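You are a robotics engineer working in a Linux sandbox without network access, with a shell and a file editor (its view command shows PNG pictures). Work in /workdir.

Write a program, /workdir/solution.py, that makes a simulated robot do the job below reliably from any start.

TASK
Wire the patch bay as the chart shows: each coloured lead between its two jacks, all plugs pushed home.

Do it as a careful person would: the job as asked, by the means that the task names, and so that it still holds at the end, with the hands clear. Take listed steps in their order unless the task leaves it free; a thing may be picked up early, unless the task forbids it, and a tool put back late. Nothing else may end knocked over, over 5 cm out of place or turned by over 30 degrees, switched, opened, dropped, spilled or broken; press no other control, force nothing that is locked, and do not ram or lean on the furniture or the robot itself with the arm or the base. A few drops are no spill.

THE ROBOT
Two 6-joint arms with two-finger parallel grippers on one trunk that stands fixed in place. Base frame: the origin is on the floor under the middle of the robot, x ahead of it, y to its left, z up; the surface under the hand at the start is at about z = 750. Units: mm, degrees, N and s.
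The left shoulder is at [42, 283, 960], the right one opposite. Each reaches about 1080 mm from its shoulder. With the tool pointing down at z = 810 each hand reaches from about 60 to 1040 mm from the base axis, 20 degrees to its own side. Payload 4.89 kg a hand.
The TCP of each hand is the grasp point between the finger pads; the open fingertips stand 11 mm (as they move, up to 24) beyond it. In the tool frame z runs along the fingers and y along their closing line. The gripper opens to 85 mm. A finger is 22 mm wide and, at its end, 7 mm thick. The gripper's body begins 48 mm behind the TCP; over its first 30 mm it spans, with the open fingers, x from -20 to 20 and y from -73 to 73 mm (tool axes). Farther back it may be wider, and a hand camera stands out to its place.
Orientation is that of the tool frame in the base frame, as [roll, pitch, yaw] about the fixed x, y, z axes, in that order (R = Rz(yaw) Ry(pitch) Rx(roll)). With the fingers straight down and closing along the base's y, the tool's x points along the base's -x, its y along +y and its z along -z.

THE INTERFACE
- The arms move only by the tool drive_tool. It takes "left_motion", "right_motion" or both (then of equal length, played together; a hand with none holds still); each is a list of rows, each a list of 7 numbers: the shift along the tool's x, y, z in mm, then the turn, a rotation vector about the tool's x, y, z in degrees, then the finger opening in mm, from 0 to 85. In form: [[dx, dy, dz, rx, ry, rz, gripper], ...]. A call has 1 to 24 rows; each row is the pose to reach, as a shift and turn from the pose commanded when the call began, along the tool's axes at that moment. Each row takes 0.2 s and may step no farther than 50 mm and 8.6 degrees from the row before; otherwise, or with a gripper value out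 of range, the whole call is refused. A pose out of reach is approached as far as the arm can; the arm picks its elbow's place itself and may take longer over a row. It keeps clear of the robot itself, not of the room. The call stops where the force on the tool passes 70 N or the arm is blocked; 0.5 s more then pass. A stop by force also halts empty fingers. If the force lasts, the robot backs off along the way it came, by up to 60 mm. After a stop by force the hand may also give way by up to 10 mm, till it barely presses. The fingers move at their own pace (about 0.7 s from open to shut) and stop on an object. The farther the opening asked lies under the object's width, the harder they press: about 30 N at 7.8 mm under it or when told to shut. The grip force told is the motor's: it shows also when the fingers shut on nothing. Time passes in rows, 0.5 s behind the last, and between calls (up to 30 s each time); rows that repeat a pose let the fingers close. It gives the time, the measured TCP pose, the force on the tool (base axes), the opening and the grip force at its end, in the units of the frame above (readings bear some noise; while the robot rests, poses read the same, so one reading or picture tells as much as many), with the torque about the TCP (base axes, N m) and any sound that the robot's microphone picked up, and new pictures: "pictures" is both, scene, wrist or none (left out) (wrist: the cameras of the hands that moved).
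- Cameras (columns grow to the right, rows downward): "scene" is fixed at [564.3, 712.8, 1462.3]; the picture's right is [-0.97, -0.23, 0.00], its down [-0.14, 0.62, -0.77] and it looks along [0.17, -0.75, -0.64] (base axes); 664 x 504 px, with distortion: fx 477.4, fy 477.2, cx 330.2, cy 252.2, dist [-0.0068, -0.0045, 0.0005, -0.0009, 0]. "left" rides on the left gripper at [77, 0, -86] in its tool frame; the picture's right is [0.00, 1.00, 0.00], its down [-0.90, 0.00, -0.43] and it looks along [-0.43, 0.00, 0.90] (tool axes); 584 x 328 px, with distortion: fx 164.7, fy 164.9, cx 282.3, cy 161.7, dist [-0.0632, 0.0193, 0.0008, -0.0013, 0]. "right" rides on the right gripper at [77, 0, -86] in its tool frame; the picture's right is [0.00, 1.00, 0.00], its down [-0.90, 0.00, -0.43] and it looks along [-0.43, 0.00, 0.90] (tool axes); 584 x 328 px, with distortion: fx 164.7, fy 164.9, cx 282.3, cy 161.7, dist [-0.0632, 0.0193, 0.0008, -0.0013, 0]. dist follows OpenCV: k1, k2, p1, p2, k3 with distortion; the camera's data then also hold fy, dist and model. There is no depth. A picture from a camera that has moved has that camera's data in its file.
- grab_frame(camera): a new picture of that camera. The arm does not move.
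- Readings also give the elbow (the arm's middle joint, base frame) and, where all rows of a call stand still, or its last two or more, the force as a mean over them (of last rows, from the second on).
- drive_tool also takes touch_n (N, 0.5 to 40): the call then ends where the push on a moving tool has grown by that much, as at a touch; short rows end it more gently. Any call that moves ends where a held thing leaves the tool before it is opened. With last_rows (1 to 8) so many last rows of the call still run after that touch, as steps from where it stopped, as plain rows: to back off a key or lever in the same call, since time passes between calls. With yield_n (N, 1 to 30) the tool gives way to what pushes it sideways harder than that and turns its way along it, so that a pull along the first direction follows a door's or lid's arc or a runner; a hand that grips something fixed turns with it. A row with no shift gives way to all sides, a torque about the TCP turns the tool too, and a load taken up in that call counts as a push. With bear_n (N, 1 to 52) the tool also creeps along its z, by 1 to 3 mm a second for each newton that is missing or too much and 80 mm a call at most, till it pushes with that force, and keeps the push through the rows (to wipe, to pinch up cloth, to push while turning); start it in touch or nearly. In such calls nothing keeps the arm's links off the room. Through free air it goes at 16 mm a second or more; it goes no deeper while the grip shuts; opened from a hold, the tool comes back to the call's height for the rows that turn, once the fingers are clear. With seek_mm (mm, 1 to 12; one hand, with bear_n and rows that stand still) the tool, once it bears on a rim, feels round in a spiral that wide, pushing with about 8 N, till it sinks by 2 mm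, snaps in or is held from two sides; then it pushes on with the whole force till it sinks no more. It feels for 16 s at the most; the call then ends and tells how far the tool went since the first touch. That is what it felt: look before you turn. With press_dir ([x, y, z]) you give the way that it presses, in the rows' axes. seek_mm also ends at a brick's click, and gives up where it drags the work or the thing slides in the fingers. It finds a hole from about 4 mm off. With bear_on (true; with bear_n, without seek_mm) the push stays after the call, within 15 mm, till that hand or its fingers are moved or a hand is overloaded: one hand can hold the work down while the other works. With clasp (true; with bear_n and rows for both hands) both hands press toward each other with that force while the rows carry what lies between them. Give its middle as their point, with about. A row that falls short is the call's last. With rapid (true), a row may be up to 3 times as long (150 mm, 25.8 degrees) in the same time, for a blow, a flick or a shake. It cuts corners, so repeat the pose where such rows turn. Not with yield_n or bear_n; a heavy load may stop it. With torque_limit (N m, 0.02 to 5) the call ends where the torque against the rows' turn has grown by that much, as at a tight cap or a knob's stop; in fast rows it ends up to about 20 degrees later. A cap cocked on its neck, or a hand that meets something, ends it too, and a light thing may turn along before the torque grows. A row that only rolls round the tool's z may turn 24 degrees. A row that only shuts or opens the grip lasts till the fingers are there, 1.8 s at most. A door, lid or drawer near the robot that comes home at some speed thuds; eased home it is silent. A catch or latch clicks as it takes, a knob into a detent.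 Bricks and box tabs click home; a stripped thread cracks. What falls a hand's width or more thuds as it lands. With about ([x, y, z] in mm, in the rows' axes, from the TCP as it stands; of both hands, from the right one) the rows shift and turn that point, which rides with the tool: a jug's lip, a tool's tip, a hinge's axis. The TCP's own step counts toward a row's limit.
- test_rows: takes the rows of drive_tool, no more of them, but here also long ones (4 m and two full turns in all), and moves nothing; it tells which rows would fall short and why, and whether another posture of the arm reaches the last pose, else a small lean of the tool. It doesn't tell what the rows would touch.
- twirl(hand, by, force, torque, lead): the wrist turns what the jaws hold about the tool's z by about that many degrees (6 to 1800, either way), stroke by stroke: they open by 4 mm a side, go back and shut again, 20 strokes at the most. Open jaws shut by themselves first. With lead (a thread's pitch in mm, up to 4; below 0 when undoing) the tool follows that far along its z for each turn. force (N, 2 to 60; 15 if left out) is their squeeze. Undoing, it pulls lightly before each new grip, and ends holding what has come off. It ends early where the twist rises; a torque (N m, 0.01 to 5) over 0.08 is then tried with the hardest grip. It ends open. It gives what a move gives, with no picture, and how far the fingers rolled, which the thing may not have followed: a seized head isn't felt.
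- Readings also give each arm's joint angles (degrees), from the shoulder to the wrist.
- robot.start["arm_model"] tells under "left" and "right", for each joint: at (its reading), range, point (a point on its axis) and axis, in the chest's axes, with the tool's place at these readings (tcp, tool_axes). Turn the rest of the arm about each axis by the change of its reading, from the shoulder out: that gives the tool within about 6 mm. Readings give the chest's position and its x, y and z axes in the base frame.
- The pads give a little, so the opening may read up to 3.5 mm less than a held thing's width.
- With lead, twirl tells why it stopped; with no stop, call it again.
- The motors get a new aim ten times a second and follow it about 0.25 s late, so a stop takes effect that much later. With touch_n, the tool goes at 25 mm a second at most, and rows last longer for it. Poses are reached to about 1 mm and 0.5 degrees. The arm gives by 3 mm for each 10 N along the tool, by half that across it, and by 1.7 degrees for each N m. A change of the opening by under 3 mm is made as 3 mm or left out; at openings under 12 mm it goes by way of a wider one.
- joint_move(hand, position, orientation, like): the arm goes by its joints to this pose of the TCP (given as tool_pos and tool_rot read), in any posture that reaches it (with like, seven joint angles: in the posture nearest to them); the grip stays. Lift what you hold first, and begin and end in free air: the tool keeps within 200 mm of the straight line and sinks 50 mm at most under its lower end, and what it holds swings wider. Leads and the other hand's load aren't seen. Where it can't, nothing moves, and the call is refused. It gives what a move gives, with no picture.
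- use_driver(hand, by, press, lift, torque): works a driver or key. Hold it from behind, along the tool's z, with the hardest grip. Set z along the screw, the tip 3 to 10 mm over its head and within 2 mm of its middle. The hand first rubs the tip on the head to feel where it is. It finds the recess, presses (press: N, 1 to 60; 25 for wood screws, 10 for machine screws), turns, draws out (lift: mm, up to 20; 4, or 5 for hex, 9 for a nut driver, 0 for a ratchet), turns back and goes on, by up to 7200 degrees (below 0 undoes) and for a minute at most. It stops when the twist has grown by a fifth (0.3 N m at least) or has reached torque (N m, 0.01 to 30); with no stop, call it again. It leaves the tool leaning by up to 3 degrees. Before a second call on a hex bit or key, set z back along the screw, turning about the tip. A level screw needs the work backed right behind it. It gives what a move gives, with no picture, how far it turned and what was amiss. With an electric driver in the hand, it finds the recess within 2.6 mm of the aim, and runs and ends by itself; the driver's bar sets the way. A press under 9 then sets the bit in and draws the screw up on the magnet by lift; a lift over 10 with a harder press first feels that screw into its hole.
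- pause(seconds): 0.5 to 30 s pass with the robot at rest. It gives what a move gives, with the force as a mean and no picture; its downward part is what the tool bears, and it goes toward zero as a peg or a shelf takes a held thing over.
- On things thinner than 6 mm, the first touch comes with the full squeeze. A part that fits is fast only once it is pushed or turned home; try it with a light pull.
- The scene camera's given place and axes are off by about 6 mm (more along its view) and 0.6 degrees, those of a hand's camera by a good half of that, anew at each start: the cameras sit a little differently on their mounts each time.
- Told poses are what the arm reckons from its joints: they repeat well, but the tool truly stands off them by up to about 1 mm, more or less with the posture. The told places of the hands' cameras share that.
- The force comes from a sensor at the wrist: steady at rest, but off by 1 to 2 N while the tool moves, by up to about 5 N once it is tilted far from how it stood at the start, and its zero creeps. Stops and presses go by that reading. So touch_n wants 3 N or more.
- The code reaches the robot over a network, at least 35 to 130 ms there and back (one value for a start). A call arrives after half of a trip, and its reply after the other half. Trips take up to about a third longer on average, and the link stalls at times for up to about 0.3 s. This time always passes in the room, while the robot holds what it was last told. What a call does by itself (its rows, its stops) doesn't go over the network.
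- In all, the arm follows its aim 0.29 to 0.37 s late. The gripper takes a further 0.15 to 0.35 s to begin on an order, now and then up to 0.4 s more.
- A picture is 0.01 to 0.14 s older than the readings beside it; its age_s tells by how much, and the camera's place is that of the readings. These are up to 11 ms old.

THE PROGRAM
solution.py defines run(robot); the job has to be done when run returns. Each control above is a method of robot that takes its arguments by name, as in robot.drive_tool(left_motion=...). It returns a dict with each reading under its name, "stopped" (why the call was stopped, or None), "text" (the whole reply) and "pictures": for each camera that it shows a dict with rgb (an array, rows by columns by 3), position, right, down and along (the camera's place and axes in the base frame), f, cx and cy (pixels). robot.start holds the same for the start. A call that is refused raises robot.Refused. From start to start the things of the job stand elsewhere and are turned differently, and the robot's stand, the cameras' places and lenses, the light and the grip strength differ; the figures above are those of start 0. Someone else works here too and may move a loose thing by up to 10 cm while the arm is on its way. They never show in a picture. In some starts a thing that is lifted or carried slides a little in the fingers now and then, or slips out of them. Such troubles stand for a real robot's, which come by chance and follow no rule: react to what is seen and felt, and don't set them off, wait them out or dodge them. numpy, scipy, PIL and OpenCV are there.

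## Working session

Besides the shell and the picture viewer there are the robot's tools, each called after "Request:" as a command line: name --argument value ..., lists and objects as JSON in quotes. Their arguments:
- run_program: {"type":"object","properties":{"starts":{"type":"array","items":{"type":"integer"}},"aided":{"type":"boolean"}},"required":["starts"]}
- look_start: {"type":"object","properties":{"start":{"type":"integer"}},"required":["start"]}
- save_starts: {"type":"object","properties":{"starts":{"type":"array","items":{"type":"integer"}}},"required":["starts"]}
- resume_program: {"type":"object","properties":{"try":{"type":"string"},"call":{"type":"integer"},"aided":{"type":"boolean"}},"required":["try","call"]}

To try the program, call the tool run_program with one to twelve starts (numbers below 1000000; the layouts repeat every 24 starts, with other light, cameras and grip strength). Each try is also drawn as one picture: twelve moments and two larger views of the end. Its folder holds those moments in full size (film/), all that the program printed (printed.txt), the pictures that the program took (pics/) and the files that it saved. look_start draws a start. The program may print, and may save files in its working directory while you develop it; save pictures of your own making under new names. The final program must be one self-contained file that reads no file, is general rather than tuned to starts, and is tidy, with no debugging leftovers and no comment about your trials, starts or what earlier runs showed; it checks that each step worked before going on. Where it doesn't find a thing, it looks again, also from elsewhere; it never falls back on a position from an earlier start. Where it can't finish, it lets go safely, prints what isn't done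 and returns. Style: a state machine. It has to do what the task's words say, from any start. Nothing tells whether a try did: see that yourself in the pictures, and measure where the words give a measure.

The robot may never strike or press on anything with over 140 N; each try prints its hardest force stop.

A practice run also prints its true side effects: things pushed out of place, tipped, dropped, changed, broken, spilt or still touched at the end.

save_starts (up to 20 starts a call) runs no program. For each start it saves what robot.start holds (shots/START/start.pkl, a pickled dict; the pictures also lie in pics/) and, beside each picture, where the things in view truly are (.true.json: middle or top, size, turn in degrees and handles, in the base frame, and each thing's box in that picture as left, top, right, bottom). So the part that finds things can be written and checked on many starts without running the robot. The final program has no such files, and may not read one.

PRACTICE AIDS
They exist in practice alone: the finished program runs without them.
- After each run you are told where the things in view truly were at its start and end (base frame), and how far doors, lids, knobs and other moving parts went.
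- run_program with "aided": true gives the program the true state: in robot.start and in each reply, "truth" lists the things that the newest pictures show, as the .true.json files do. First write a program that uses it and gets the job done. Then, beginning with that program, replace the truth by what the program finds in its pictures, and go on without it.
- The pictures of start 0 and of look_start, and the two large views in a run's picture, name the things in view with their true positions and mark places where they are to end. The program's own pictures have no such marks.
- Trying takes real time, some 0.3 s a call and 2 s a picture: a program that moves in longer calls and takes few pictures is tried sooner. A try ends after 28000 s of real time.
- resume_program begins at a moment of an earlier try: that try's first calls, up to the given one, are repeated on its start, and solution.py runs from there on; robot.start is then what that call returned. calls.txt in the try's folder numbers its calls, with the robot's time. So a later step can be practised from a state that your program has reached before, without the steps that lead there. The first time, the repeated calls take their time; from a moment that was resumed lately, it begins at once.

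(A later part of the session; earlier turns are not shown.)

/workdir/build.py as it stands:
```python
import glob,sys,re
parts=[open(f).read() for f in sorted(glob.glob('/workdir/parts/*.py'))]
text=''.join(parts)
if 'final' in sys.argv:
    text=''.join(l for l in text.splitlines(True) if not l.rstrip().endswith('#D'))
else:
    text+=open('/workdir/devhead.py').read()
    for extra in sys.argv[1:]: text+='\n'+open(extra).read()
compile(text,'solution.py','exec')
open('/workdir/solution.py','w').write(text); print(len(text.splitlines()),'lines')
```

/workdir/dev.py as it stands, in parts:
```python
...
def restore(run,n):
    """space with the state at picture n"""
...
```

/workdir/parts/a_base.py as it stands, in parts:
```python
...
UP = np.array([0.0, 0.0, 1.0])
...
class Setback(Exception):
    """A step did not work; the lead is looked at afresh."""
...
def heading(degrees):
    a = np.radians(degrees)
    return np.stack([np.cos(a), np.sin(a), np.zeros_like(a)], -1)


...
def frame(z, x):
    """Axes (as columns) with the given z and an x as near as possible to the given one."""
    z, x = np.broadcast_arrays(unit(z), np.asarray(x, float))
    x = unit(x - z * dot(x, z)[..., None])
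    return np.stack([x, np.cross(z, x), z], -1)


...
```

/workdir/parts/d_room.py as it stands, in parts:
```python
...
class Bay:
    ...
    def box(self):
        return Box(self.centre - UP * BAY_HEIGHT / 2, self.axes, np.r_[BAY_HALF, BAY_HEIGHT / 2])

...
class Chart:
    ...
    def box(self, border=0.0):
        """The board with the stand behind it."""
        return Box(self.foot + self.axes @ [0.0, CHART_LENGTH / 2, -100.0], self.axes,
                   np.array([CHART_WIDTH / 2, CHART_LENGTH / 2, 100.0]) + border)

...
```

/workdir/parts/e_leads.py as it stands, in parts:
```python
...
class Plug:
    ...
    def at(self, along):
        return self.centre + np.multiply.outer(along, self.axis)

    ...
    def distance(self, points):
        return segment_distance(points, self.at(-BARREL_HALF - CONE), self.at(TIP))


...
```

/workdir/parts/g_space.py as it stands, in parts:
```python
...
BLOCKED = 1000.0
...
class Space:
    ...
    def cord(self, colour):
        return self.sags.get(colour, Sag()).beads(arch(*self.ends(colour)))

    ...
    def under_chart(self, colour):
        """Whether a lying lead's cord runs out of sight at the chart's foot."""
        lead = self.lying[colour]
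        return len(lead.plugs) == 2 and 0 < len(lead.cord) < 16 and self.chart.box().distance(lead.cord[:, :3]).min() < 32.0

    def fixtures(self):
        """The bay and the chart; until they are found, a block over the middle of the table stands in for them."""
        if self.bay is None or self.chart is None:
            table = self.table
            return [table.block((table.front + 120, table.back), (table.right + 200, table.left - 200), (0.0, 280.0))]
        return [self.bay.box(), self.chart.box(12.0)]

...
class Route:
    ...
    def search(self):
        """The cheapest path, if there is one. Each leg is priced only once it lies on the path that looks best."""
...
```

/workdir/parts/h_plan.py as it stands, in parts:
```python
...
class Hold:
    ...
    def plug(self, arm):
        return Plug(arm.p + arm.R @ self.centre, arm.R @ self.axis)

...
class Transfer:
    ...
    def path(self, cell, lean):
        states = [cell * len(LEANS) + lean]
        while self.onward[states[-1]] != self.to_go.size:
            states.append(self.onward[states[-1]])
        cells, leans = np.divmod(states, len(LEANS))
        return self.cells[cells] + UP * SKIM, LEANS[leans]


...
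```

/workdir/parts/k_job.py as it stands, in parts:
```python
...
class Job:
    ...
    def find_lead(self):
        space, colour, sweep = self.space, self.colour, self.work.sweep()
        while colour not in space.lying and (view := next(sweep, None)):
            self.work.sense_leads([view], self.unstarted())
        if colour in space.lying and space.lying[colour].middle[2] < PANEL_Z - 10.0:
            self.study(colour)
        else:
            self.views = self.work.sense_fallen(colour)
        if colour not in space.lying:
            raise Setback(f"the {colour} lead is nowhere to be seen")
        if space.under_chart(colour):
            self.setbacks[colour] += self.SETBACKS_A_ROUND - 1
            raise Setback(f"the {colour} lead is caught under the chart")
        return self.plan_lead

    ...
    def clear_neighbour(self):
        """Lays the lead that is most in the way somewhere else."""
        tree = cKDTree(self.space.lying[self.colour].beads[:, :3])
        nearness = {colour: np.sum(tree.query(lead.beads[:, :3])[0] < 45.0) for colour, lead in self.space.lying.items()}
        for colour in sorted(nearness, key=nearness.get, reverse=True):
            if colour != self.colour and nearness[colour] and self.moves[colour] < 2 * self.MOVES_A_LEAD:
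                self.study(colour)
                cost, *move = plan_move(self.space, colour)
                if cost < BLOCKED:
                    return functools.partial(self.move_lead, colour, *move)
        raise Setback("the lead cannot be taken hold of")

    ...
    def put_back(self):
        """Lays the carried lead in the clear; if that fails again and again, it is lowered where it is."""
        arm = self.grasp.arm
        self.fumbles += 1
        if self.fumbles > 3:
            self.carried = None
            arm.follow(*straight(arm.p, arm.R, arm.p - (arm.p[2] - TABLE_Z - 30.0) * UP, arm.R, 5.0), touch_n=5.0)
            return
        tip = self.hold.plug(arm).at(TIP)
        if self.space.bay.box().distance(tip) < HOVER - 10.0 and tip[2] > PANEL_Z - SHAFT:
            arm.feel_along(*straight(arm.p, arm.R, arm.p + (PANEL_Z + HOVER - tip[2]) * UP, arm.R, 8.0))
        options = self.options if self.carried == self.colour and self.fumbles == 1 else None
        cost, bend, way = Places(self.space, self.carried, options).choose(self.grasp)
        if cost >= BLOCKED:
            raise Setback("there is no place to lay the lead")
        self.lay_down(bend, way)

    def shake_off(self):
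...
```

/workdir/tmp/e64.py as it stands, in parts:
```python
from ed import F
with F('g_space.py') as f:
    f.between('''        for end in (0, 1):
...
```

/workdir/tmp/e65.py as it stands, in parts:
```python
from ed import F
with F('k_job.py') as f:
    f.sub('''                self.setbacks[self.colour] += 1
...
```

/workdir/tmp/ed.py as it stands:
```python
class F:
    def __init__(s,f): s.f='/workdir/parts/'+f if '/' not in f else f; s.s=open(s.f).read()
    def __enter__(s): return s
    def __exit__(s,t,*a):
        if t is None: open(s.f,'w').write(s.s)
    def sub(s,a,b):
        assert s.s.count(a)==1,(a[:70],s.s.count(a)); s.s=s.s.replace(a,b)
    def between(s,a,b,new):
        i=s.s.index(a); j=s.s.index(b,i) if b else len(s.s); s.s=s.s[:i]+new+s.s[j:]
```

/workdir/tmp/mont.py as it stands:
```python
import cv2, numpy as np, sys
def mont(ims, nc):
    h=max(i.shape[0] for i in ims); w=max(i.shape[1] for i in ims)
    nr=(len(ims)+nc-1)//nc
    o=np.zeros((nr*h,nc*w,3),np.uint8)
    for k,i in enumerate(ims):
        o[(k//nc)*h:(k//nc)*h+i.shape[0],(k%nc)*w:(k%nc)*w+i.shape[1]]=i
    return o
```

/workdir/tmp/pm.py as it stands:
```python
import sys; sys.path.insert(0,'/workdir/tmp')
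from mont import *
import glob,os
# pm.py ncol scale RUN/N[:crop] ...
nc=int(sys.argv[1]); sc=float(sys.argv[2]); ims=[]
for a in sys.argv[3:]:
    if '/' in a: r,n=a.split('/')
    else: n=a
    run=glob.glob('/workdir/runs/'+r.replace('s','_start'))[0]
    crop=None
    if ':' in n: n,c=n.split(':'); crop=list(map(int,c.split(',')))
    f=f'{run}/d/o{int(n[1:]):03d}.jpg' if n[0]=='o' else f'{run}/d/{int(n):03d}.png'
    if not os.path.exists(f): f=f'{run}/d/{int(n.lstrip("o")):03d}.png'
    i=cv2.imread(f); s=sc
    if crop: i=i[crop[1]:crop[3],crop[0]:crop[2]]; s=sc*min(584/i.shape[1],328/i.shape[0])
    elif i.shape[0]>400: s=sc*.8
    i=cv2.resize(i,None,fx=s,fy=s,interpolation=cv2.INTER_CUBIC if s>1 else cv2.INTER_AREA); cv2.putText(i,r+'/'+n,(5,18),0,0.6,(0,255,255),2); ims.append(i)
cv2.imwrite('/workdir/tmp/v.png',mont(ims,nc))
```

View /workdir/runs/038_start1021/film.png

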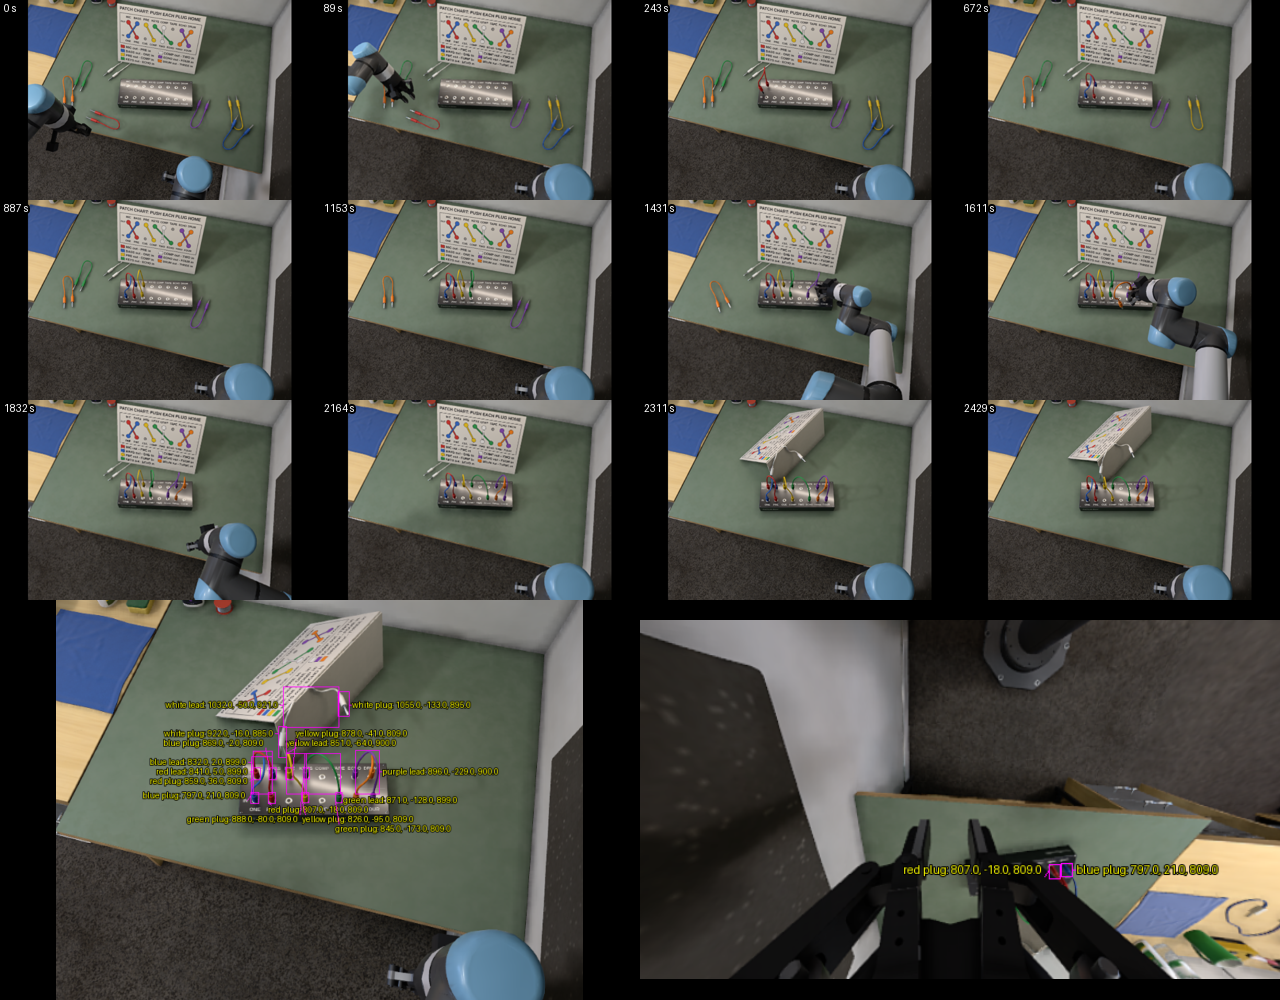

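```bash
cd /workdir; sed -n "499,521p;941,975p" runs/038_start1021/log.txt | grep -v "look_at\|tare\|fixtures: bay" | cut -c1-170; cat > tmp/k8.py <<'EOF'
from dev import *
import dev; dev.note=lambda *a:None
for r,n in (('038_start1021',105),('038_start1021',106),('038_start1021',114),('038_start1021',181),('038_start1021',182),('019_start37',86),('019_start37',91),('016_start13',85)):
    try: sp=restore(r,n)
    except Exception as e: print(r,n,e); continue
    l=sp.lying.get('white')
    if l is None: print(r,n,'none'); continue
    loc=(l.cord[:,:3]-sp.chart.foot)@frame(UP,heading(sp.chart.yaw))
    print(r,n,len(l.plugs),len(l.cord),sp.chart.box().distance(l.cord[:,:3]).min().round(1), loc[:,:2].round().astype(int).tolist())
    for p in l.plugs: print('    plug',((p.centre-sp.chart.foot)@frame(UP,heading(sp.chart.yaw))).round(),(p.axis@frame(UP,heading(sp.chart.yaw))).round(2),[sp.chart.box().distance(p.at(-d)).round() for d in (40,60,80,100,120)])
EOF
./py tmp/k8.py; sed -n '/^class Lead/,/^def /p' parts/e_leads.py; python3 tmp/pm.py 3 0.85 038s1021/o104 o112 o180
```

```text
[1153.0 c497 p102] STATE find_lead white
[1153.0 c497 p102]     route  left [0, 1] [(2.9, 0.1)]
[1159.0 c499 p103]     route  left [0, 1] [(1.1, 0.1)]
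[1163.3 c501 p104]     route  left [0, 1] [(0.6, 0.1)]
[1166.3 c503 p105] STATE plan_lead white
[1166.3 c503 p105]   direct 1000.0 least 0.6 0 plugs None
[1166.3 c503 p105]   move inf
[1166.3 c503 p105] STATE clear_neighbour white
[1166.3 c503 p105]     route  left [0, 1] [(0.7, 0.1)]
[1169.2 c505 p106]     route  left [0, 16, 1] [(0.9, 0.1), (0.2, 0.1)]
[1173.1 c507 p107]     route  left [0, 36, 1] [(0.7, 0.1), (0.7, 0.1)]
[1179.0 c509 p108] STATE move_lead white
[1179.0 c509 p108]   grasp orange left plug 70 False 0.1 [753. 309. 757.] to [853. 349. 757.] -135
[1179.0 c509 p108]     route  left [0, 1] [(0.7, 0.1)]
[1185.1 c511 p109]    last look [-0.  -0.3  0. ] 0.1 1.0 1.0 | -
[1192.3 c515 p109]    width 13.9 39.7 [-0.4  0.4 -0.3] [ 0.  -0.2 -0.1]
[1193.8 c516 p109]     route  left [0, 2, 1] [(4.2, 0.4), (3.6, 1.1)]
[2167.2 c952 p178] STATE find_lead white
[2167.2 c952 p178]     route  left [0, 1] [(2.9, 0.1)]
[2173.2 c954 p179]     route  left [0, 1] [(1.0, 0.1)]
[2176.8 c956 p180]     route  left [0, 12, 1] [(1.3, 0.1), (0.2, 0.1)]
[2181.8 c958 p181] STATE plan_lead white
[2181.8 c958 p181]   direct 1000.0 least 79.6 2 plugs None
[2181.8 c958 p181]   move 95.2
[2181.8 c958 p181] STATE move_lead white
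[2181.8 c958 p181]   grasp white left plug 70 False 0.1 [939. 142. 757.] to [711. 145. 757.] 90
[2181.8 c958 p181]     route  left [0, 32, 1] [(0.7, 0.1), (0.5, 0.1)]
[2187.1 c960 p182]    last look [-0.3  0.4  0. ] 0.2 1.0 1.0 | TRUE along 0.1 off [0.2 0.3 0. ] ang 2.5
[2192.3 c962 p182]    width 13.9 39.6 [ 0.   0.1 -0.2] [-1.3  0.   0.5]
[2193.8 c963 p182]     route  left [0, 10, 30, 1] [(25.4, 4.4), (3.1, 1.7), (3.9, 1.3)]
[2216.9 c967 p183]     STOPPED stopped in row 10 (left hand): the force on the tool passed its limit at 70 N (the readings are from after the stop); the commanded pose is
[2216.9 c967 p183] SETBACK stopped in row 10 (left hand): the force on the tool passed its limit at 70 N (the readings are from after the stop); the commanded pose is now
[2216.9 c967 p183] STATE recover white
[2216.9 c967 p183]     route  left [0, 2, 1] [(1.3, 0.4), (3.2, 1.3)]
[2222.7 c970 p184]     STOPPED stopped in row 9 (left hand): the force on the tool passed its limit at 72 N (the readings are from after the stop); the commanded pose is 
[2222.7 c970 p184] SETBACK stopped in row 9 (left hand): the force on the tool passed its limit at 72 N (the readings are from after the stop); the commanded pose is now 
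[2222.7 c970 p184] STATE recover white
[2222.7 c970 p184]     route  left [0, 3, 1] [(1.3, 0.4), (2.7, 0.9)]
[2231.6 c973 p185]     STOPPED stopped in row 13 (left hand): the force on the tool passed its limit at 95 N (the readings are from after the stop); the commanded pose is
[2231.6 c973 p185] SETBACK stopped in row 13 (left hand): the force on the tool passed its limit at 95 N (the readings are from after the stop); the commanded pose is now
[2231.6 c973 p185] STATE recover white
[2231.6 c973 p185]     route  left [0, 6, 1] [(2.1, 0.4), (1.1, 0.4)]
[2238.8 c976 p186]     STOPPED stopped in row 9 (left hand): the force on the tool passed its limit at 83 N (the readings are from after the stop); the commanded pose is 
[2238.8 c976 p186] SETBACK stopped in row 9 (left hand): the force on the tool passed its limit at 83 N (the readings are from after the stop); the commanded pose is now 
[2238.8 c976 p186] STATE recover white
[2245.1 c979 p186] STATE choose_lead white
[2245.1 c979 p186]     route  left [0, 1] [(1.9, 0.1)]
[2248.9 c981 p187]    fixtures: chart [704. -90. 750.] -91.9 0.331
038_start1021 105 2 10 14.6 [[-171, -48], [-166, -41], [-157, -29], [-162, -35], [-175, -53], [-208, -30], [-152, -23], [-203, -24], [-200, -16], [-145, -13]]
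    plug [-200.  -88.    7.] [-0.6 -0.8  0. ] [56.0, 40.0, 24.0, 10.0, -4.0]
    plug [-232.  -64.    7.] [-0.59 -0.81  0.  ] [33.0, 18.0, 3.0, -11.0, -22.0]
038_start1021 106 0 14 299.2 [[-411, -242], [-423, -235], [-405, -253], [-404, -228], [-437, -244], [-380, -285], [-419, -226], [-458, -260], [-434, -250], [-387, -283], [-452, -265], [-401, -264], [-399, -275], [-434, -265]]
038_start1021 114 2 9 17.4 [[-176, -54], [-209, -29], [-162, -36], [-168, -43], [-157, -29], [-204, -24], [-173, -48], [-151, -21], [-197, -16]]
    plug [-201.  -87.    7.] [-0.6 -0.8  0. ] [56.0, 40.0, 24.0, 10.0, -4.0]
    plug [-233.  -64.    7.] [-0.59 -0.81  0.  ] [32.0, 17.0, 3.0, -11.0, -23.0]
038_start1021 181 2 9 14.7 [[-166, -43], [-203, -23], [-151, -22], [-173, -52], [-208, -31], [-161, -37], [-154, -28], [-198, -18], [-146, -14]]
    plug [-199.  -88.    7.] [-0.59 -0.81  0.  ] [56.0, 40.0, 24.0, 10.0, -4.0]
    plug [-232.  -64.    7.] [-0.6 -0.8  0. ] [33.0, 18.0, 4.0, -10.0, -22.0]
038_start1021 182 2 16 -24.6 [[-167, -43], [-203, -24], [-151, -21], [-173, -51], [-208, -31], [-161, -37], [-155, -28], [-201, 34], [-205, 22], [-204, 45], [-199, -16], [-189, 35], [-207, 15], [-145, -13], [-205, 52], [-182, 37]]
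    plug [-200.  -87.    7.] [-0.59 -0.81  0.  ] [55.0, 40.0, 24.0, 9.0, -5.0]
    plug [-232.  -64.    7.] [-0.59 -0.81  0.  ] [33.0, 17.0, 3.0, -11.0, -22.0]
019_start37 86 2 16 -10.5 [[-173, -54], [-208, -34], [-204, -27], [-168, -48], [-149, -19], [-160, -36], [-197, -18], [-165, -42], [-157, -30], [-202, 72], [-200, 88], [-204, 57], [-206, 43], [-207, 33], [-207, 99], [-209, 25]]
    plug [-231.  -68.    7.] [-0.56 -0.83  0.  ] [36.0, 20.0, 5.0, -9.0, -22.0]
    plug [-197.  -90.    7.] [-0.56 -0.83  0.  ] [57.0, 41.0, 25.0, 10.0, -5.0]
019_start37 91 2 10 15.9 [[-169, -47], [-172, -53], [-209, -34], [-164, -42], [-204, -27], [-196, -16], [-151, -22], [-146, -15], [-154, -28], [-160, -36]]
    plug [-199.  -91.    7.] [-0.57 -0.82  0.  ] [58.0, 42.0, 26.0, 11.0, -4.0]
    plug [-232.  -68.    7.] [-0.57 -0.82  0.  ] [36.0, 20.0, 5.0, -9.0, -21.0]
016_start13 85 2 10 14.1 [[-160, -33], [-173, -51], [-206, -29], [-168, -45], [-202, -21], [-155, -26], [-165, -39], [-147, -14], [-150, -20], [-197, -14]]
    plug [-233.  -68.    7.] [-0.56 -0.83  0.  ] [36.0, 20.0, 5.0, -9.0, -22.0]
    plug [-199.  -90.    7.] [-0.57 -0.82  0.  ] [57.0, 41.0, 25.0, 10.0, -4.0]
class Lead:
    """A lead on the table: beads along its cord, and its plugs as far as they were made out."""

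    def __init__(self, cord, plugs=()):
        self.plugs = list(plugs)
        for plug in self.plugs:
            cord = cord[plug.distance(cord[:, :3]) > BARREL_R + 4]
        self.cord = cord
        self.beads = np.concatenate([cord] + [plug.beads() for plug in self.plugs])
        self.middle = self.beads[:, :3].mean(0)

    def rest(self, plug):
        """The way from one plug to the rest of the lead."""
        others = [other.centre for other in self.plugs if other is not plug]
        return (others[0] if others else self.middle) - plug.centre
```

View /workdir/tmp/v.png

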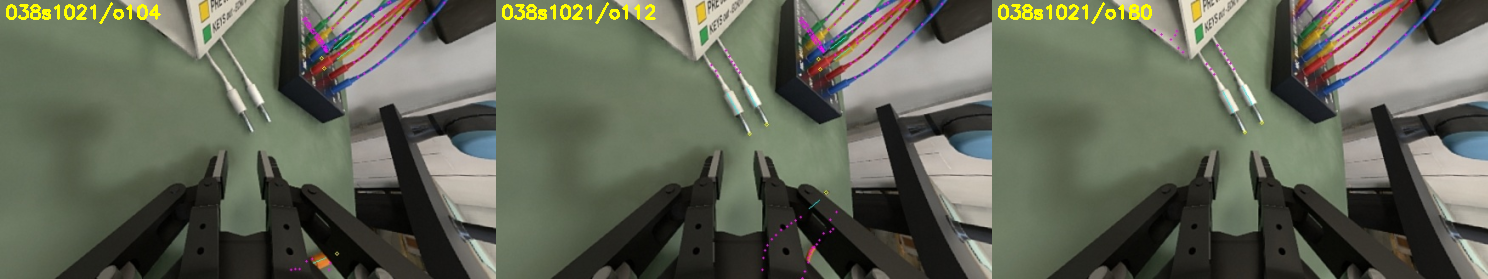

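```bash
cd /workdir/tmp && cat > e66.py <<'EOF'
from ed import F
with F('g_space.py') as f:
    f.between('''        """Whether a lying lead's cord runs out of sight at the chart's foot."""
''','''    def fixtures(self):''','''        """Whether a lying lead's cord runs in under the chart, which would be dragged along with it."""
        lead, box = self.lying[colour], self.chart.box()
        return np.sum(box.distance(lead.cord[:, :3]) > 5.0) < 18 and any(box.distance(plug.at(-130.0)) < -5.0 for plug in lead.plugs)

''')
with F('k_job.py') as f:
    f.sub('''            self.setbacks[colour] += self.SETBACKS_A_ROUND - 1
''','''            self.setbacks[colour] = self.ROUNDS * self.SETBACKS_A_ROUND
''')
    f.sub('''                if cost < BLOCKED:
                    return functools.partial(self.move_lead, colour, *move)
        raise''','''                if cost < BLOCKED and not self.space.under_chart(colour):
                    return functools.partial(self.move_lead, colour, *move)
        raise''')
    f.sub('''            raise Setback("there is no place to lay the lead")
''','''            raise Setback("there is no place to lay the lead")
        arm.tether = arm.p
''')
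EOF
python3 e66.py; cd ..; python3 build.py tmp/x_abort.py; cat > tmp/k9.py <<'EOF'
from dev import *
import dev,glob,os,re; dev.note=lambda *a:None
rows=[]
for d in sorted(glob.glob('runs/03[358]_start*')+['runs/019_start37','runs/016_start13']):
    if not os.path.exists(d+'/log.txt'): continue
    for l in open(d+'/log.txt'):
        m=re.search(r' p(\d+)\] (STATE plan_lead|SETBACK the) (\w+)( lead is caught)?',l)
        if not m or (m[2][1]=='E' and not m[4]): continue
        try: sp=restore(d[5:],int(m[1])+1)
        except Exception as e: continue
        c=m[3]
        if c not in sp.lying: continue
        L=sp.lying[c]; b=sp.chart.box()
        rows.append((min([b.distance(p.at(-130.)) for p in L.plugs]+[999]),int(np.sum(b.distance(L.cord[:,:3])>5)),len(L.plugs),bool(sp.under_chart(c)),d[5:],m[1],c))
rows.sort()
for r in rows[:24]: print(round(r[0]),*r[1:])
print(len(rows),np.percentile([r[1] for r in rows],[1,5,25,50]))
EOF
./py tmp/k9.py
```

```text
3030 lines
-27 9 2 True 038_start1021 113 white
-27 8 2 True 019_start37 98 white
-26 9 2 True 038_start1021 181 white
-26 9 2 True 019_start37 94 white
-26 10 2 True 016_start13 84 white
-26 10 2 True 019_start37 90 white
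-25 9 2 True 019_start37 86 white
14 25 2 False 033_start218 110 white
18 30 2 False 035_start242 109 white
40 26 2 False 035_start258 106 white
57 28 2 False 035_start251 113 white
59 25 2 False 038_start1019 168 white
72 27 2 False 038_start1020 105 white
73 26 2 False 035_start256 110 white
73 25 2 False 035_start252 105 white
81 24 2 False 038_start1015 116 white
82 26 2 False 033_start223 128 white
82 29 2 False 038_start1018 117 white
84 27 2 False 035_start250 117 white
96 24 2 False 033_start118 128 white
98 27 2 False 035_start263 105 white
100 26 2 False 035_start261 114 white
109 26 2 False 033_start101 108 white
110 28 2 False 038_start1013 105 white
496 [ 9. 22. 24. 25.]
```

```bash
cd /workdir; grep -v "route\|look_at\|tare\|fixtures\| bay \| seat \[\|peck\| second \[\|^.*]       " runs/038_start1019/log.txt | sed -n '14,125p' | cut -c1-190
```

```text
[  86.8 c36 p16]    align [3. 1. 0.] 0.093
[  86.8 c36 p16]    calibrated ['right', 'left']
[  86.8 c36 p16] STATE choose_lead None
[  86.8 c37 p17] STATE find_lead red
[ 100.0 c43 p20] STATE plan_lead red
[ 100.0 c43 p20]   direct 1.4 least 0.9 2 plugs ('right', 35.0, 0.5, -90, (0.9322151697103673, 270.0))
[ 100.0 c43 p20] STATE take_first red
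[ 110.9 c46 p21]    last look [-0.6  0.3  0. ] 0.3 0.91 1.0 | TRUE along 0.3 off [ 0.4 -0.1  0. ] ang 1.0
[ 117.1 c49 p21]    width 13.6 43.7 [0.1 0.1 0.1] [ 1.1 -1.3  1.8]
[ 118.7 c50 p21] STATE bring_first red
[ 150.0 c55 p22]    in hand TRUE along 0.9 off [0.5 0.2 0. ] ang 5.1
[ 150.0 c56 p23]    hanging [-44.  -3. -49.] [-86.   1.  -6.] 1.0 0.64 TRUE along -0.3 off [-0.1  1.1 -0.1] ang 1.7
[ 150.0 c56 p23]    side -96 1.4 (0, 0) -18.0 drop 49
[ 150.0 c56 p23] STATE hover red
[ 152.7 c57 p23] STATE land_second red
[ 154.3 c59 p24]    in hand TRUE along -0.3 off [0.6 0.2 0. ] ang 3.9
[ 154.3 c60 p25]    hanging [-44.  -3. -52.] [-83.    0.   -4.5] 1.0 0.88 TRUE along 1.1 off [-1.1  1.6 -0.3] ang 1.8
[ 154.3 c60 p25]    landing [-18. -41.   0.] None True 0
[ 160.3 c63 p26]    in hand TRUE along -0.3 off [0.4 0.2 0. ] ang 4.4
[ 160.3 c63 p26] STATE seat_plug red
[ 196.8 c93 p26]     sound ['heard: snap']
[ 205.1 c98 p27] STATE choose_lead red
[ 224.6 c102 p28] STATE stow_second red
[ 236.2 c108 p31]    placed red [-20. -44.  28.] tip [-16. -47.  -1.] tilt 7 cost 5 fault 0
[ 236.2 c108 p31] STATE choose_lead red
[ 243.5 c110 p32] STATE find_lead blue
[ 259.4 c117 p35] STATE plan_lead blue
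[ 259.4 c117 p35]   direct 1000.0 least 0.6 2 plugs None
[ 259.4 c117 p35]   move 28.3
[ 259.4 c117 p35] STATE move_lead blue
[ 259.4 c117 p35]   grasp blue right cord 214 42 False 25.1 [ 625. -577.  763.] to [ 679. -251.  757.] 75
[ 278.9 c124 p36]    width 3.1 43.8 [-0.2 -0.9 -0.4] [-1.1  0.8 -0.3]
[ 318.2 c132 p37] STATE find_lead blue
[ 326.8 c138 p40] STATE plan_lead blue
[ 326.8 c138 p40]   direct 1.1 least 0.6 2 plugs ('right', 35.0, 0.5, -90, (0.5941755011546415, 270.0))
[ 326.8 c138 p40] STATE take_first blue
[ 338.4 c141 p41]    last look [-0.   0.5  0. ] 0.0 1.0 1.0 | TRUE along -0.4 off [-1. -0. -0.] ang 0.6
[ 345.7 c145 p41]    width 13.9 43.4 [-0.1 -0.  -0.1] [ 1.  -1.1  2.2]
[ 347.3 c146 p41] STATE bring_first blue
[ 372.7 c151 p42]    in hand TRUE along -0.3 off [ 0.2 -0.4  0. ] ang 3.1
[ 372.7 c152 p43]    hanging [ -56.   26. -100.] [-113.     1.5   43. ] 0.84 0.85 TRUE along 2.7 off [ 0.7  2.2 -0.4] ang 2.5
[ 372.7 c152 p43]    side -124 13.1 (0, 1) -19.0 drop 100
[ 372.7 c152 p43] STATE hover blue
[ 372.7 c152 p43]    landing plan (1, 1) 0.0 0
[ 376.2 c153 p43] STATE land_second blue
[ 377.8 c155 p44]    in hand TRUE along -0.1 off [ 0.7 -0.2  0. ] ang 3.2
[ 377.8 c156 p45]    hanging [-57.  13. -86.] [-101.     3.5   30. ] 0.37 0.58 TRUE along -10.5 off [  9.4 -15.6   4.4] ang 6.7
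[ 377.8 c156 p45]    landing [  0. -64.   0.] (1, 1) False 0
[ 420.9 c165 p46]    in hand TRUE along -0.2 off [0.3 0.5 0. ] ang 3.2
[ 420.9 c165 p46]    dropped in 0.22 0.75
[ 427.9 c166 p46] STATE land_second blue
[ 429.8 c168 p47]    in hand TRUE along -0.1 off [0.7 0.3 0. ] ang 3.2
[ 429.8 c169 p48]    hanging [ -55.   27. -108.] [-115.    0.   53.] 0.8 0.82 TRUE along 2.1 off [-0.1  2.8 -0.6] ang 2.3
[ 429.8 c169 p48]    landing [  0. -64.   0.] (1, 1) True 1
[ 486.8 c181 p49]    in hand TRUE along -0.4 off [ 0.7 -0.3  0. ] ang 3.2
[ 486.8 c181 p49]    dropped in 0.18 0.66
[ 494.6 c183 p49] STATE land_second blue
[ 496.2 c185 p50]    in hand TRUE along 0.1 off [ 0.1  0.5 -0. ] ang 3.2
[ 496.2 c186 p51]    hanging [ -54.   27. -112.] [-116.     0.    56.5] 0.88 0.79 TRUE along 3.1 off [-0.8  4.7 -1.2] ang 3.2
[ 496.2 c186 p51]    landing [  0. -64.   0.] (1, 1) True 2
[ 566.6 c200 p52]    in hand TRUE along -0.2 off [0.3 0.4 0. ] ang 5.6
[ 566.6 c200 p52] STATE seat_plug blue
[ 620.4 c243 p52]     sound ['heard: snap']
[ 629.9 c249 p53] STATE choose_lead blue
[ 651.8 c253 p54]    standing red 0.84 [0. 0. 0.] absence 0.25 TRUE along 4.7 off [28.1  9.8 14.4] ang 42.8
[ 651.8 c253 p54] STATE take_second blue
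[ 664.7 c259 p57] STATE choose_lead blue
[ 670.5 c261 p58] STATE stow_second red
[ 683.1 c267 p61]    placed red [-20. -69.  18.] tip [ -7. -99.   1.] tilt 45 cost 15 fault 10
[ 683.1 c267 p61]    remedy gain 12.1 effort 18.4 right 45.0 28.5 4.3 [-93, -93, -93]
[ 683.1 c267 p61] STATE choose_lead red
[ 692.4 c270 p62] STATE take_second blue
[ 710.7 c277 p65]    placed blue [ 17. -86.  -4.] tip [  59. -104.    6.] tilt 82 cost 1000 fault 0
[ 710.7 c277 p65]    remedy gain 990.1 effort 21.6 left 45.0 0.0 20.6 [-49, -49, -49]
[ 710.7 c277 p65] STATE unplug blue
[ 710.7 c277 p65]   unplug grasp right 0.4 35.0 -60 -19
[ 722.8 c280 p66]    last look [0. 0. 0.] 0.0 0.59 1.0 | TRUE along 0.0 off [1.1 0.2 0. ] ang 0.0
[ 730.0 c284 p66]    width 13.6 43.9 [-0.7  0.1  0.6] [-1.7 -1.3  1.8]
[ 733.4 c285 p66]     sound ['heard: pop']
[ 733.4 c285 p66]    pulled [ 0.2 -0.8  0.9] 13.6
[ 739.1 c286 p66] STATE bring_first blue
[ 747.0 c289 p67]    in hand TRUE along -0.5 off [ 0.7 -0.6  0. ] ang 0.2
[ 747.0 c290 p68]    hanging [ -37.   50. -118.] [-112.    1.   61.] 0.95 0.39 TRUE along 8.1 off [ 1.7  8.4 -2. ] ang 2.4
[ 747.0 c290 p68]    side -123 14.0 (0, 1) -19.0 drop 118
[ 747.0 c290 p68] STATE hover blue
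[ 747.0 c290 p68]    landing plan (1, 1) 0.0 0
[ 750.4 c291 p68] STATE land_second blue
[ 752.0 c293 p69]    in hand TRUE along -0.6 off [-0.4  0.1  0. ] ang 0.2
[ 752.0 c294 p70]    hanging [ -52.   26. -111.] [-115.    -2.5   54. ] 0.88 0.63 TRUE along 2.3 off [-0.4  2.7 -0.6] ang 1.3
[ 752.0 c294 p70]    landing [  1. -64.   0.] (1, 1) True 0
[ 795.5 c303 p71]    in hand TRUE along -0.3 off [0.4 0.3 0. ] ang 0.2
[ 795.5 c303 p71]    dropped in 0.02 0.88
[ 803.9 c305 p71] STATE land_second blue
[ 805.5 c307 p72]    in hand TRUE along -0.7 off [ 0.2 -0.   0. ] ang 0.2
[ 805.5 c308 p73]    hanging [ -55.   21. -112.] [-110.    -1.    56.5] 0.88 0.72 TRUE along 3.4 off [-0.8  4.  -0.9] ang 2.3
[ 805.5 c308 p73]    landing [  1. -64.   0.] (1, 1) True 1
[ 862.8 c320 p74]    in hand TRUE along -1.4 off [ 0.7 -0.2  0. ] ang 4.1
[ 862.8 c320 p74]    dropped in 0.61 0.83
[ 871.1 c322 p74] STATE land_second blue
[ 872.8 c324 p75]    in hand TRUE along -1.7 off [ 0.9 -0.1  0.1] ang 4.2
[ 872.8 c325 p76]    hanging [ -54.   26. -115.] [-114.    -1.    59.5] 0.85 0.82 TRUE along 2.7 off [ 0.3  2.5 -0.6] ang 3.2
[ 872.8 c325 p76]    landing [  1. -64.   0.] (1, 1) True 2
[ 943.2 c339 p77]    in hand TRUE along -1.1 off [0.7 0.3 0. ] ang 3.8
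[ 943.2 c339 p77] STATE seat_plug blue
[1006.7 c391 p77]     sound ['heard: snap']
[1017.6 c398 p78] STATE choose_lead blue
[1039.5 c402 p79] STATE take_second blue
[1052.3 c408 p82]    standing red 0.66 [-1.6 -3.1  0.2] absence 0.0 TRUE along 4.2 off [5.3 0.7 3.6] ang 62.8
[1052.3 c408 p82]    placed blue [ 20. -94.  -3.] tip [  57. -115.   -2.] tilt 70 cost 49 fault 0
[1052.3 c408 p82]    remedy gain 40.1 effort 5.2 left 45.0 0.0 2.1 [-49, -49, -49, -49]
[1052.3 c408 p82] STATE shift_second blue
[1065.1 c411 p83]    last look [ 0.8  0.1 -0.8] 0.7 0.68 1.0 | TRUE along 0.3 off [1.6 0.  0.6] ang 17.0
```

```bash
cd /workdir; grep -v "route\|look_at\|tare\|fixtures\| bay \| seat \[\|peck\| second \[\|^.*]       \|last look\|width\|in hand\|choose_lead" runs/038_start1019/log.txt | awk -F'[][ ]+' '$2>1050 && $2<1900' | cut -c1-170; python3 tmp/pm.py 3 0.85 038s1019/o34 36 o39 42 43 o81
```

```text
[1052.3 c408 p82]    standing red 0.66 [-1.6 -3.1  0.2] absence 0.0 TRUE along 4.2 off [5.3 0.7 3.6] ang 62.8
[1052.3 c408 p82]    placed blue [ 20. -94.  -3.] tip [  57. -115.   -2.] tilt 70 cost 49 fault 0
[1052.3 c408 p82]    remedy gain 40.1 effort 5.2 left 45.0 0.0 2.1 [-49, -49, -49, -49]
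[1052.3 c408 p82] STATE shift_second blue
[1080.6 c418 p83]     tug stopped in row 16 (l [-0.8  0.4  0.1] [-0.6  0.2  0.4] [785. -38. 874.] 12
[1119.8 c428 p85] STATE take_second blue
[1131.8 c434 p88]    standing red 0.43 [-13.3  -0.4  -2.5] absence 0.58 TRUE along 2.9 off [29.2  5.7 19.1] ang 67.1
[1137.3 c436 p89] STATE stow_second red
[1153.8 c443 p92]    placed red [-20. -95.  -0.] tip [ -15. -121.  -22.] tilt 35 cost 13 fault 10
[1153.8 c443 p92]    remedy gain 10.1 effort 4.9 left 45.0 0.0 1.5 [-93, -108, -123, -138, -153, -168, -168, 177, 177, 162, 162, 147]
[1153.8 c443 p92] STATE shift_second red
[1215.9 c463 p95] STATE stow_second red
[1231.8 c469 p98]    standing blue 0.3 [-8.3 -1.8  0.7] absence 0.5 TRUE along -42.8 off [24.5  2.5  5.1] ang 21.8
[1231.8 c469 p98]    placed red [-28. -36.  29.] tip [-25. -37.  -1.] tilt 4 cost 3 fault 0
[1238.6 c471 p99] STATE take_second blue
[1258.8 c480 p103]    placed blue [ 24. -96.  -2.] tip [  61. -115.   -5.] tilt 65 cost 4 fault 0
[1258.8 c480 p103] STATE bring_second blue
[1258.8 c480 p103]   second plan 4.5 left 45.0 2.8 28.0 leans [-49, -49, -49, -49] [[20, -96], [0, -80], [-20, -64], [-40, -64]]
[1283.1 c488 p104]     tug stopped in row 16 (l [ 0.2 -0.1  0.1] [-0.4 -0.5 -0.1] [786. -41. 874.] 12
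[1289.2 c491 p105] STATE seat_plug blue
[1324.9 c518 p105]     sound ['heard: snap']
[1357.7 c528 p107]    standing red 0.7 [0. 0. 0.] absence 0.26 TRUE along 0.9 off [ 3.  4. -0.] ang 3.9
[1357.7 c528 p107] STATE take_second red
[1371.4 c535 p110]    placed red [-24. -41.  29.] tip [-24. -37.  -1.] tilt 5 cost 3 fault 0
[1371.4 c535 p110] STATE bring_second red
[1371.4 c535 p110]   second plan 3.1 left 35.0 0.3 28.0 leans [-139, -124, -109, -109, -109, -109, -94, -79, -79, -79] [[-40, -48], [-40, -48], [-40, -48], [-40, -64], [-
[1395.2 c544 p112] STATE seat_plug red
[1425.4 c568 p112]     sound ['heard: snap']
[1467.3 c578 p114] STATE find_lead yellow
[1477.1 c584 p117] STATE plan_lead yellow
[1477.1 c584 p117]   direct 1000.0 least 1.8 2 plugs None
[1477.1 c584 p117]   move 18.2
[1477.1 c584 p117] STATE move_lead yellow
[1477.1 c584 p117]   grasp yellow right cord 215 58 True 15.2 [ 824. -487.  764.] to [ 704. -294.  757.] 90
[1532.5 c600 p119] STATE find_lead yellow
[1541.4 c606 p122] STATE plan_lead yellow
[1541.4 c606 p122]   direct 52.7 least 1.8 1 plugs ('right', 45.0, 1.5, 97, (51.22719829742119, 225.0))
[1541.4 c606 p122]   move 2.3
[1541.4 c606 p122] STATE move_lead yellow
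[1541.4 c606 p122]   grasp yellow left plug 70 False 0.1 [ 711. -230.  757.] to [ 703. -214.  757.] 90
[1596.6 c621 p124] STATE find_lead yellow
[1607.2 c627 p127] STATE plan_lead yellow
[1607.2 c627 p127]   direct 4.6 least 1.8 2 plugs ('right', 35.0, 3.2, -84, (1.3434938209825644, 270.0))
[1607.2 c627 p127] STATE take_first yellow
[1628.8 c636 p128] STATE bring_first yellow
[1657.4 c642 p130]    hanging [ -53.   31. -108.] [-119.     0.5   52.5] 0.86 0.69 TRUE along 4.4 off [-0.4  2.2 -0.6] ang 5.4
[1657.4 c642 p130]    side -130 20.1 (0, 2) -19.0 drop 108
[1657.4 c642 p130] STATE hover yellow
[1657.4 c642 p130]    landing plan (1, 2) 0.0 0
[1660.5 c643 p130] STATE land_second yellow
[1662.1 c646 p132]    hanging [ -46.   36. -113.] [-127.    -1.5   57. ] 0.98 0.32 TRUE along 2.8 off [-2.1  4.4 -1.2] ang 4.3
[1662.1 c646 p132]    landing [  0. -65.   0.] (1, 2) True 0
[1705.8 c655 p133]    dropped in -0.07 0.84
[1713.9 c657 p133] STATE land_second yellow
[1715.5 c660 p135]    hanging [ -53.   32. -117.] [-120.     1.    60.5] 0.85 0.57 TRUE along 4.4 off [ 0.1  4.  -1.1] ang 5.3
[1715.5 c660 p135]    landing [  1. -65.   0.] (1, 2) True 1
[1773.0 c672 p136]    dropped in 0.76 0.93
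[1773.0 c672 p136] STATE seat_plug yellow
[1805.5 c697 p136]     sound ['heard: snap']
[1838.6 c708 p138] STATE stow_second yellow
[1851.0 c714 p141]    placed yellow [ -8. -61.  22.] tip [  1. -67.  -7.] tilt 13 cost 1 fault 0
[1851.0 c714 p141] STATE bring_second yellow
[1851.0 c714 p141]   second plan 0.8 right 35.0 0.0 28.0 leans [-33] [[0, -64]]
[1873.2 c725 p143] STATE seat_plug yellow
```

View /workdir/tmp/v.png

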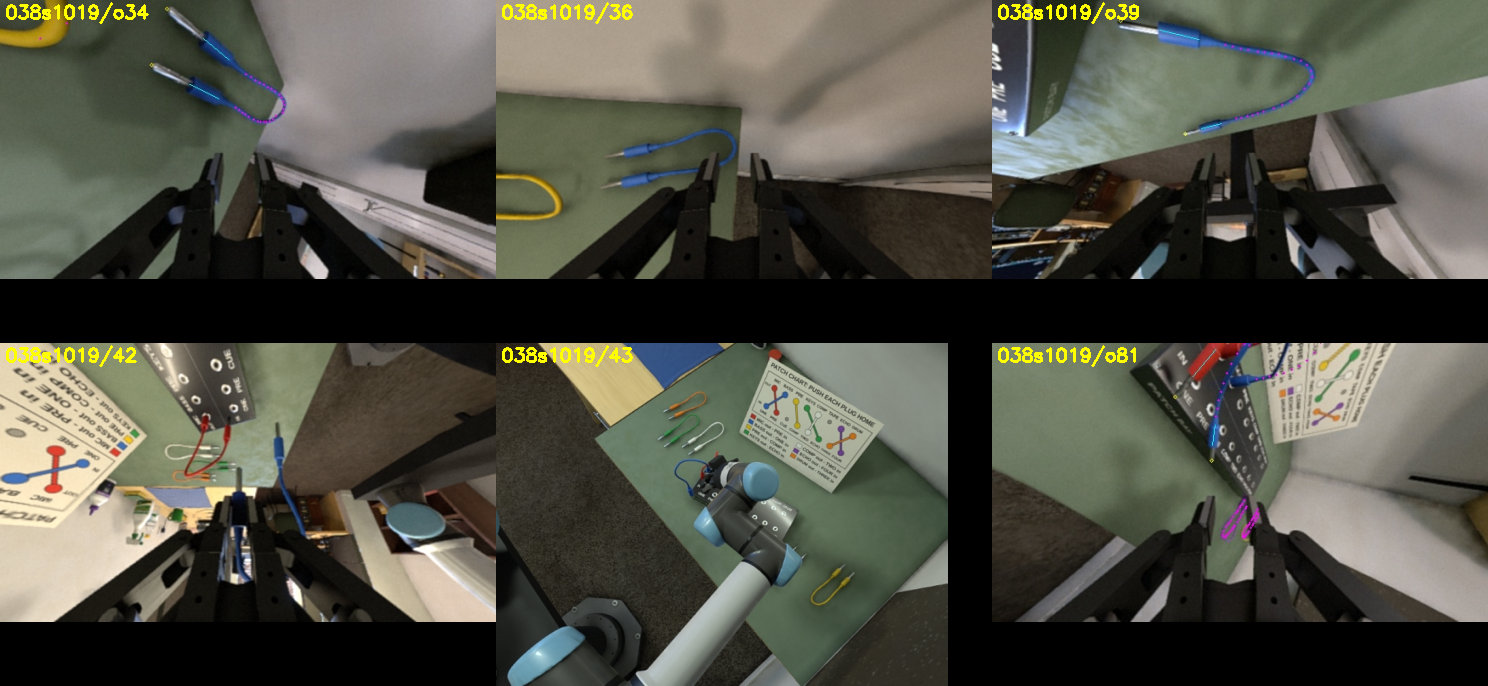

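```bash
cd /workdir && python3 build.py final && python3 tmp/lint.py; wc -l solution.py; ls; ls bak; diff bak/r036/solution_final.py solution.py
```

```text
2885 lines
long lines 0 140
2885 solution.py
__pycache__
bak
build.py
dev.py
devhead.py
exp.py
kin.py
lib0.py
parts
pics
py
runs
shots
solution.py
start0
tmp
parts_015
parts_ctx4
r018
r019
r021
r024
r025
r033
r035
r036
1319,1321c1319,1321
<         """Whether a lying lead's cord runs out of sight at the chart's foot."""
<         lead = self.lying[colour]
<         return len(lead.plugs) == 2 and 0 < len(lead.cord) < 16 and self.chart.box().distance(lead.cord[:, :3]).min() < 32.0
---
>         """Whether a lying lead's cord runs in under the chart, which would be dragged along with it."""
>         lead, box = self.lying[colour], self.chart.box()
>         return np.sum(box.distance(lead.cord[:, :3]) > 5.0) < 18 and any(box.distance(plug.at(-130.0)) < -5.0 for plug in lead.plugs)
2483c2483
<             self.setbacks[colour] += self.SETBACKS_A_ROUND - 1
---
>             self.setbacks[colour] = self.ROUNDS * self.SETBACKS_A_ROUND
2510c2510
<                 if cost < BLOCKED:
---
>                 if cost < BLOCKED and not self.space.under_chart(colour):
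2820a2821
>         arm.tether = arm.p
```

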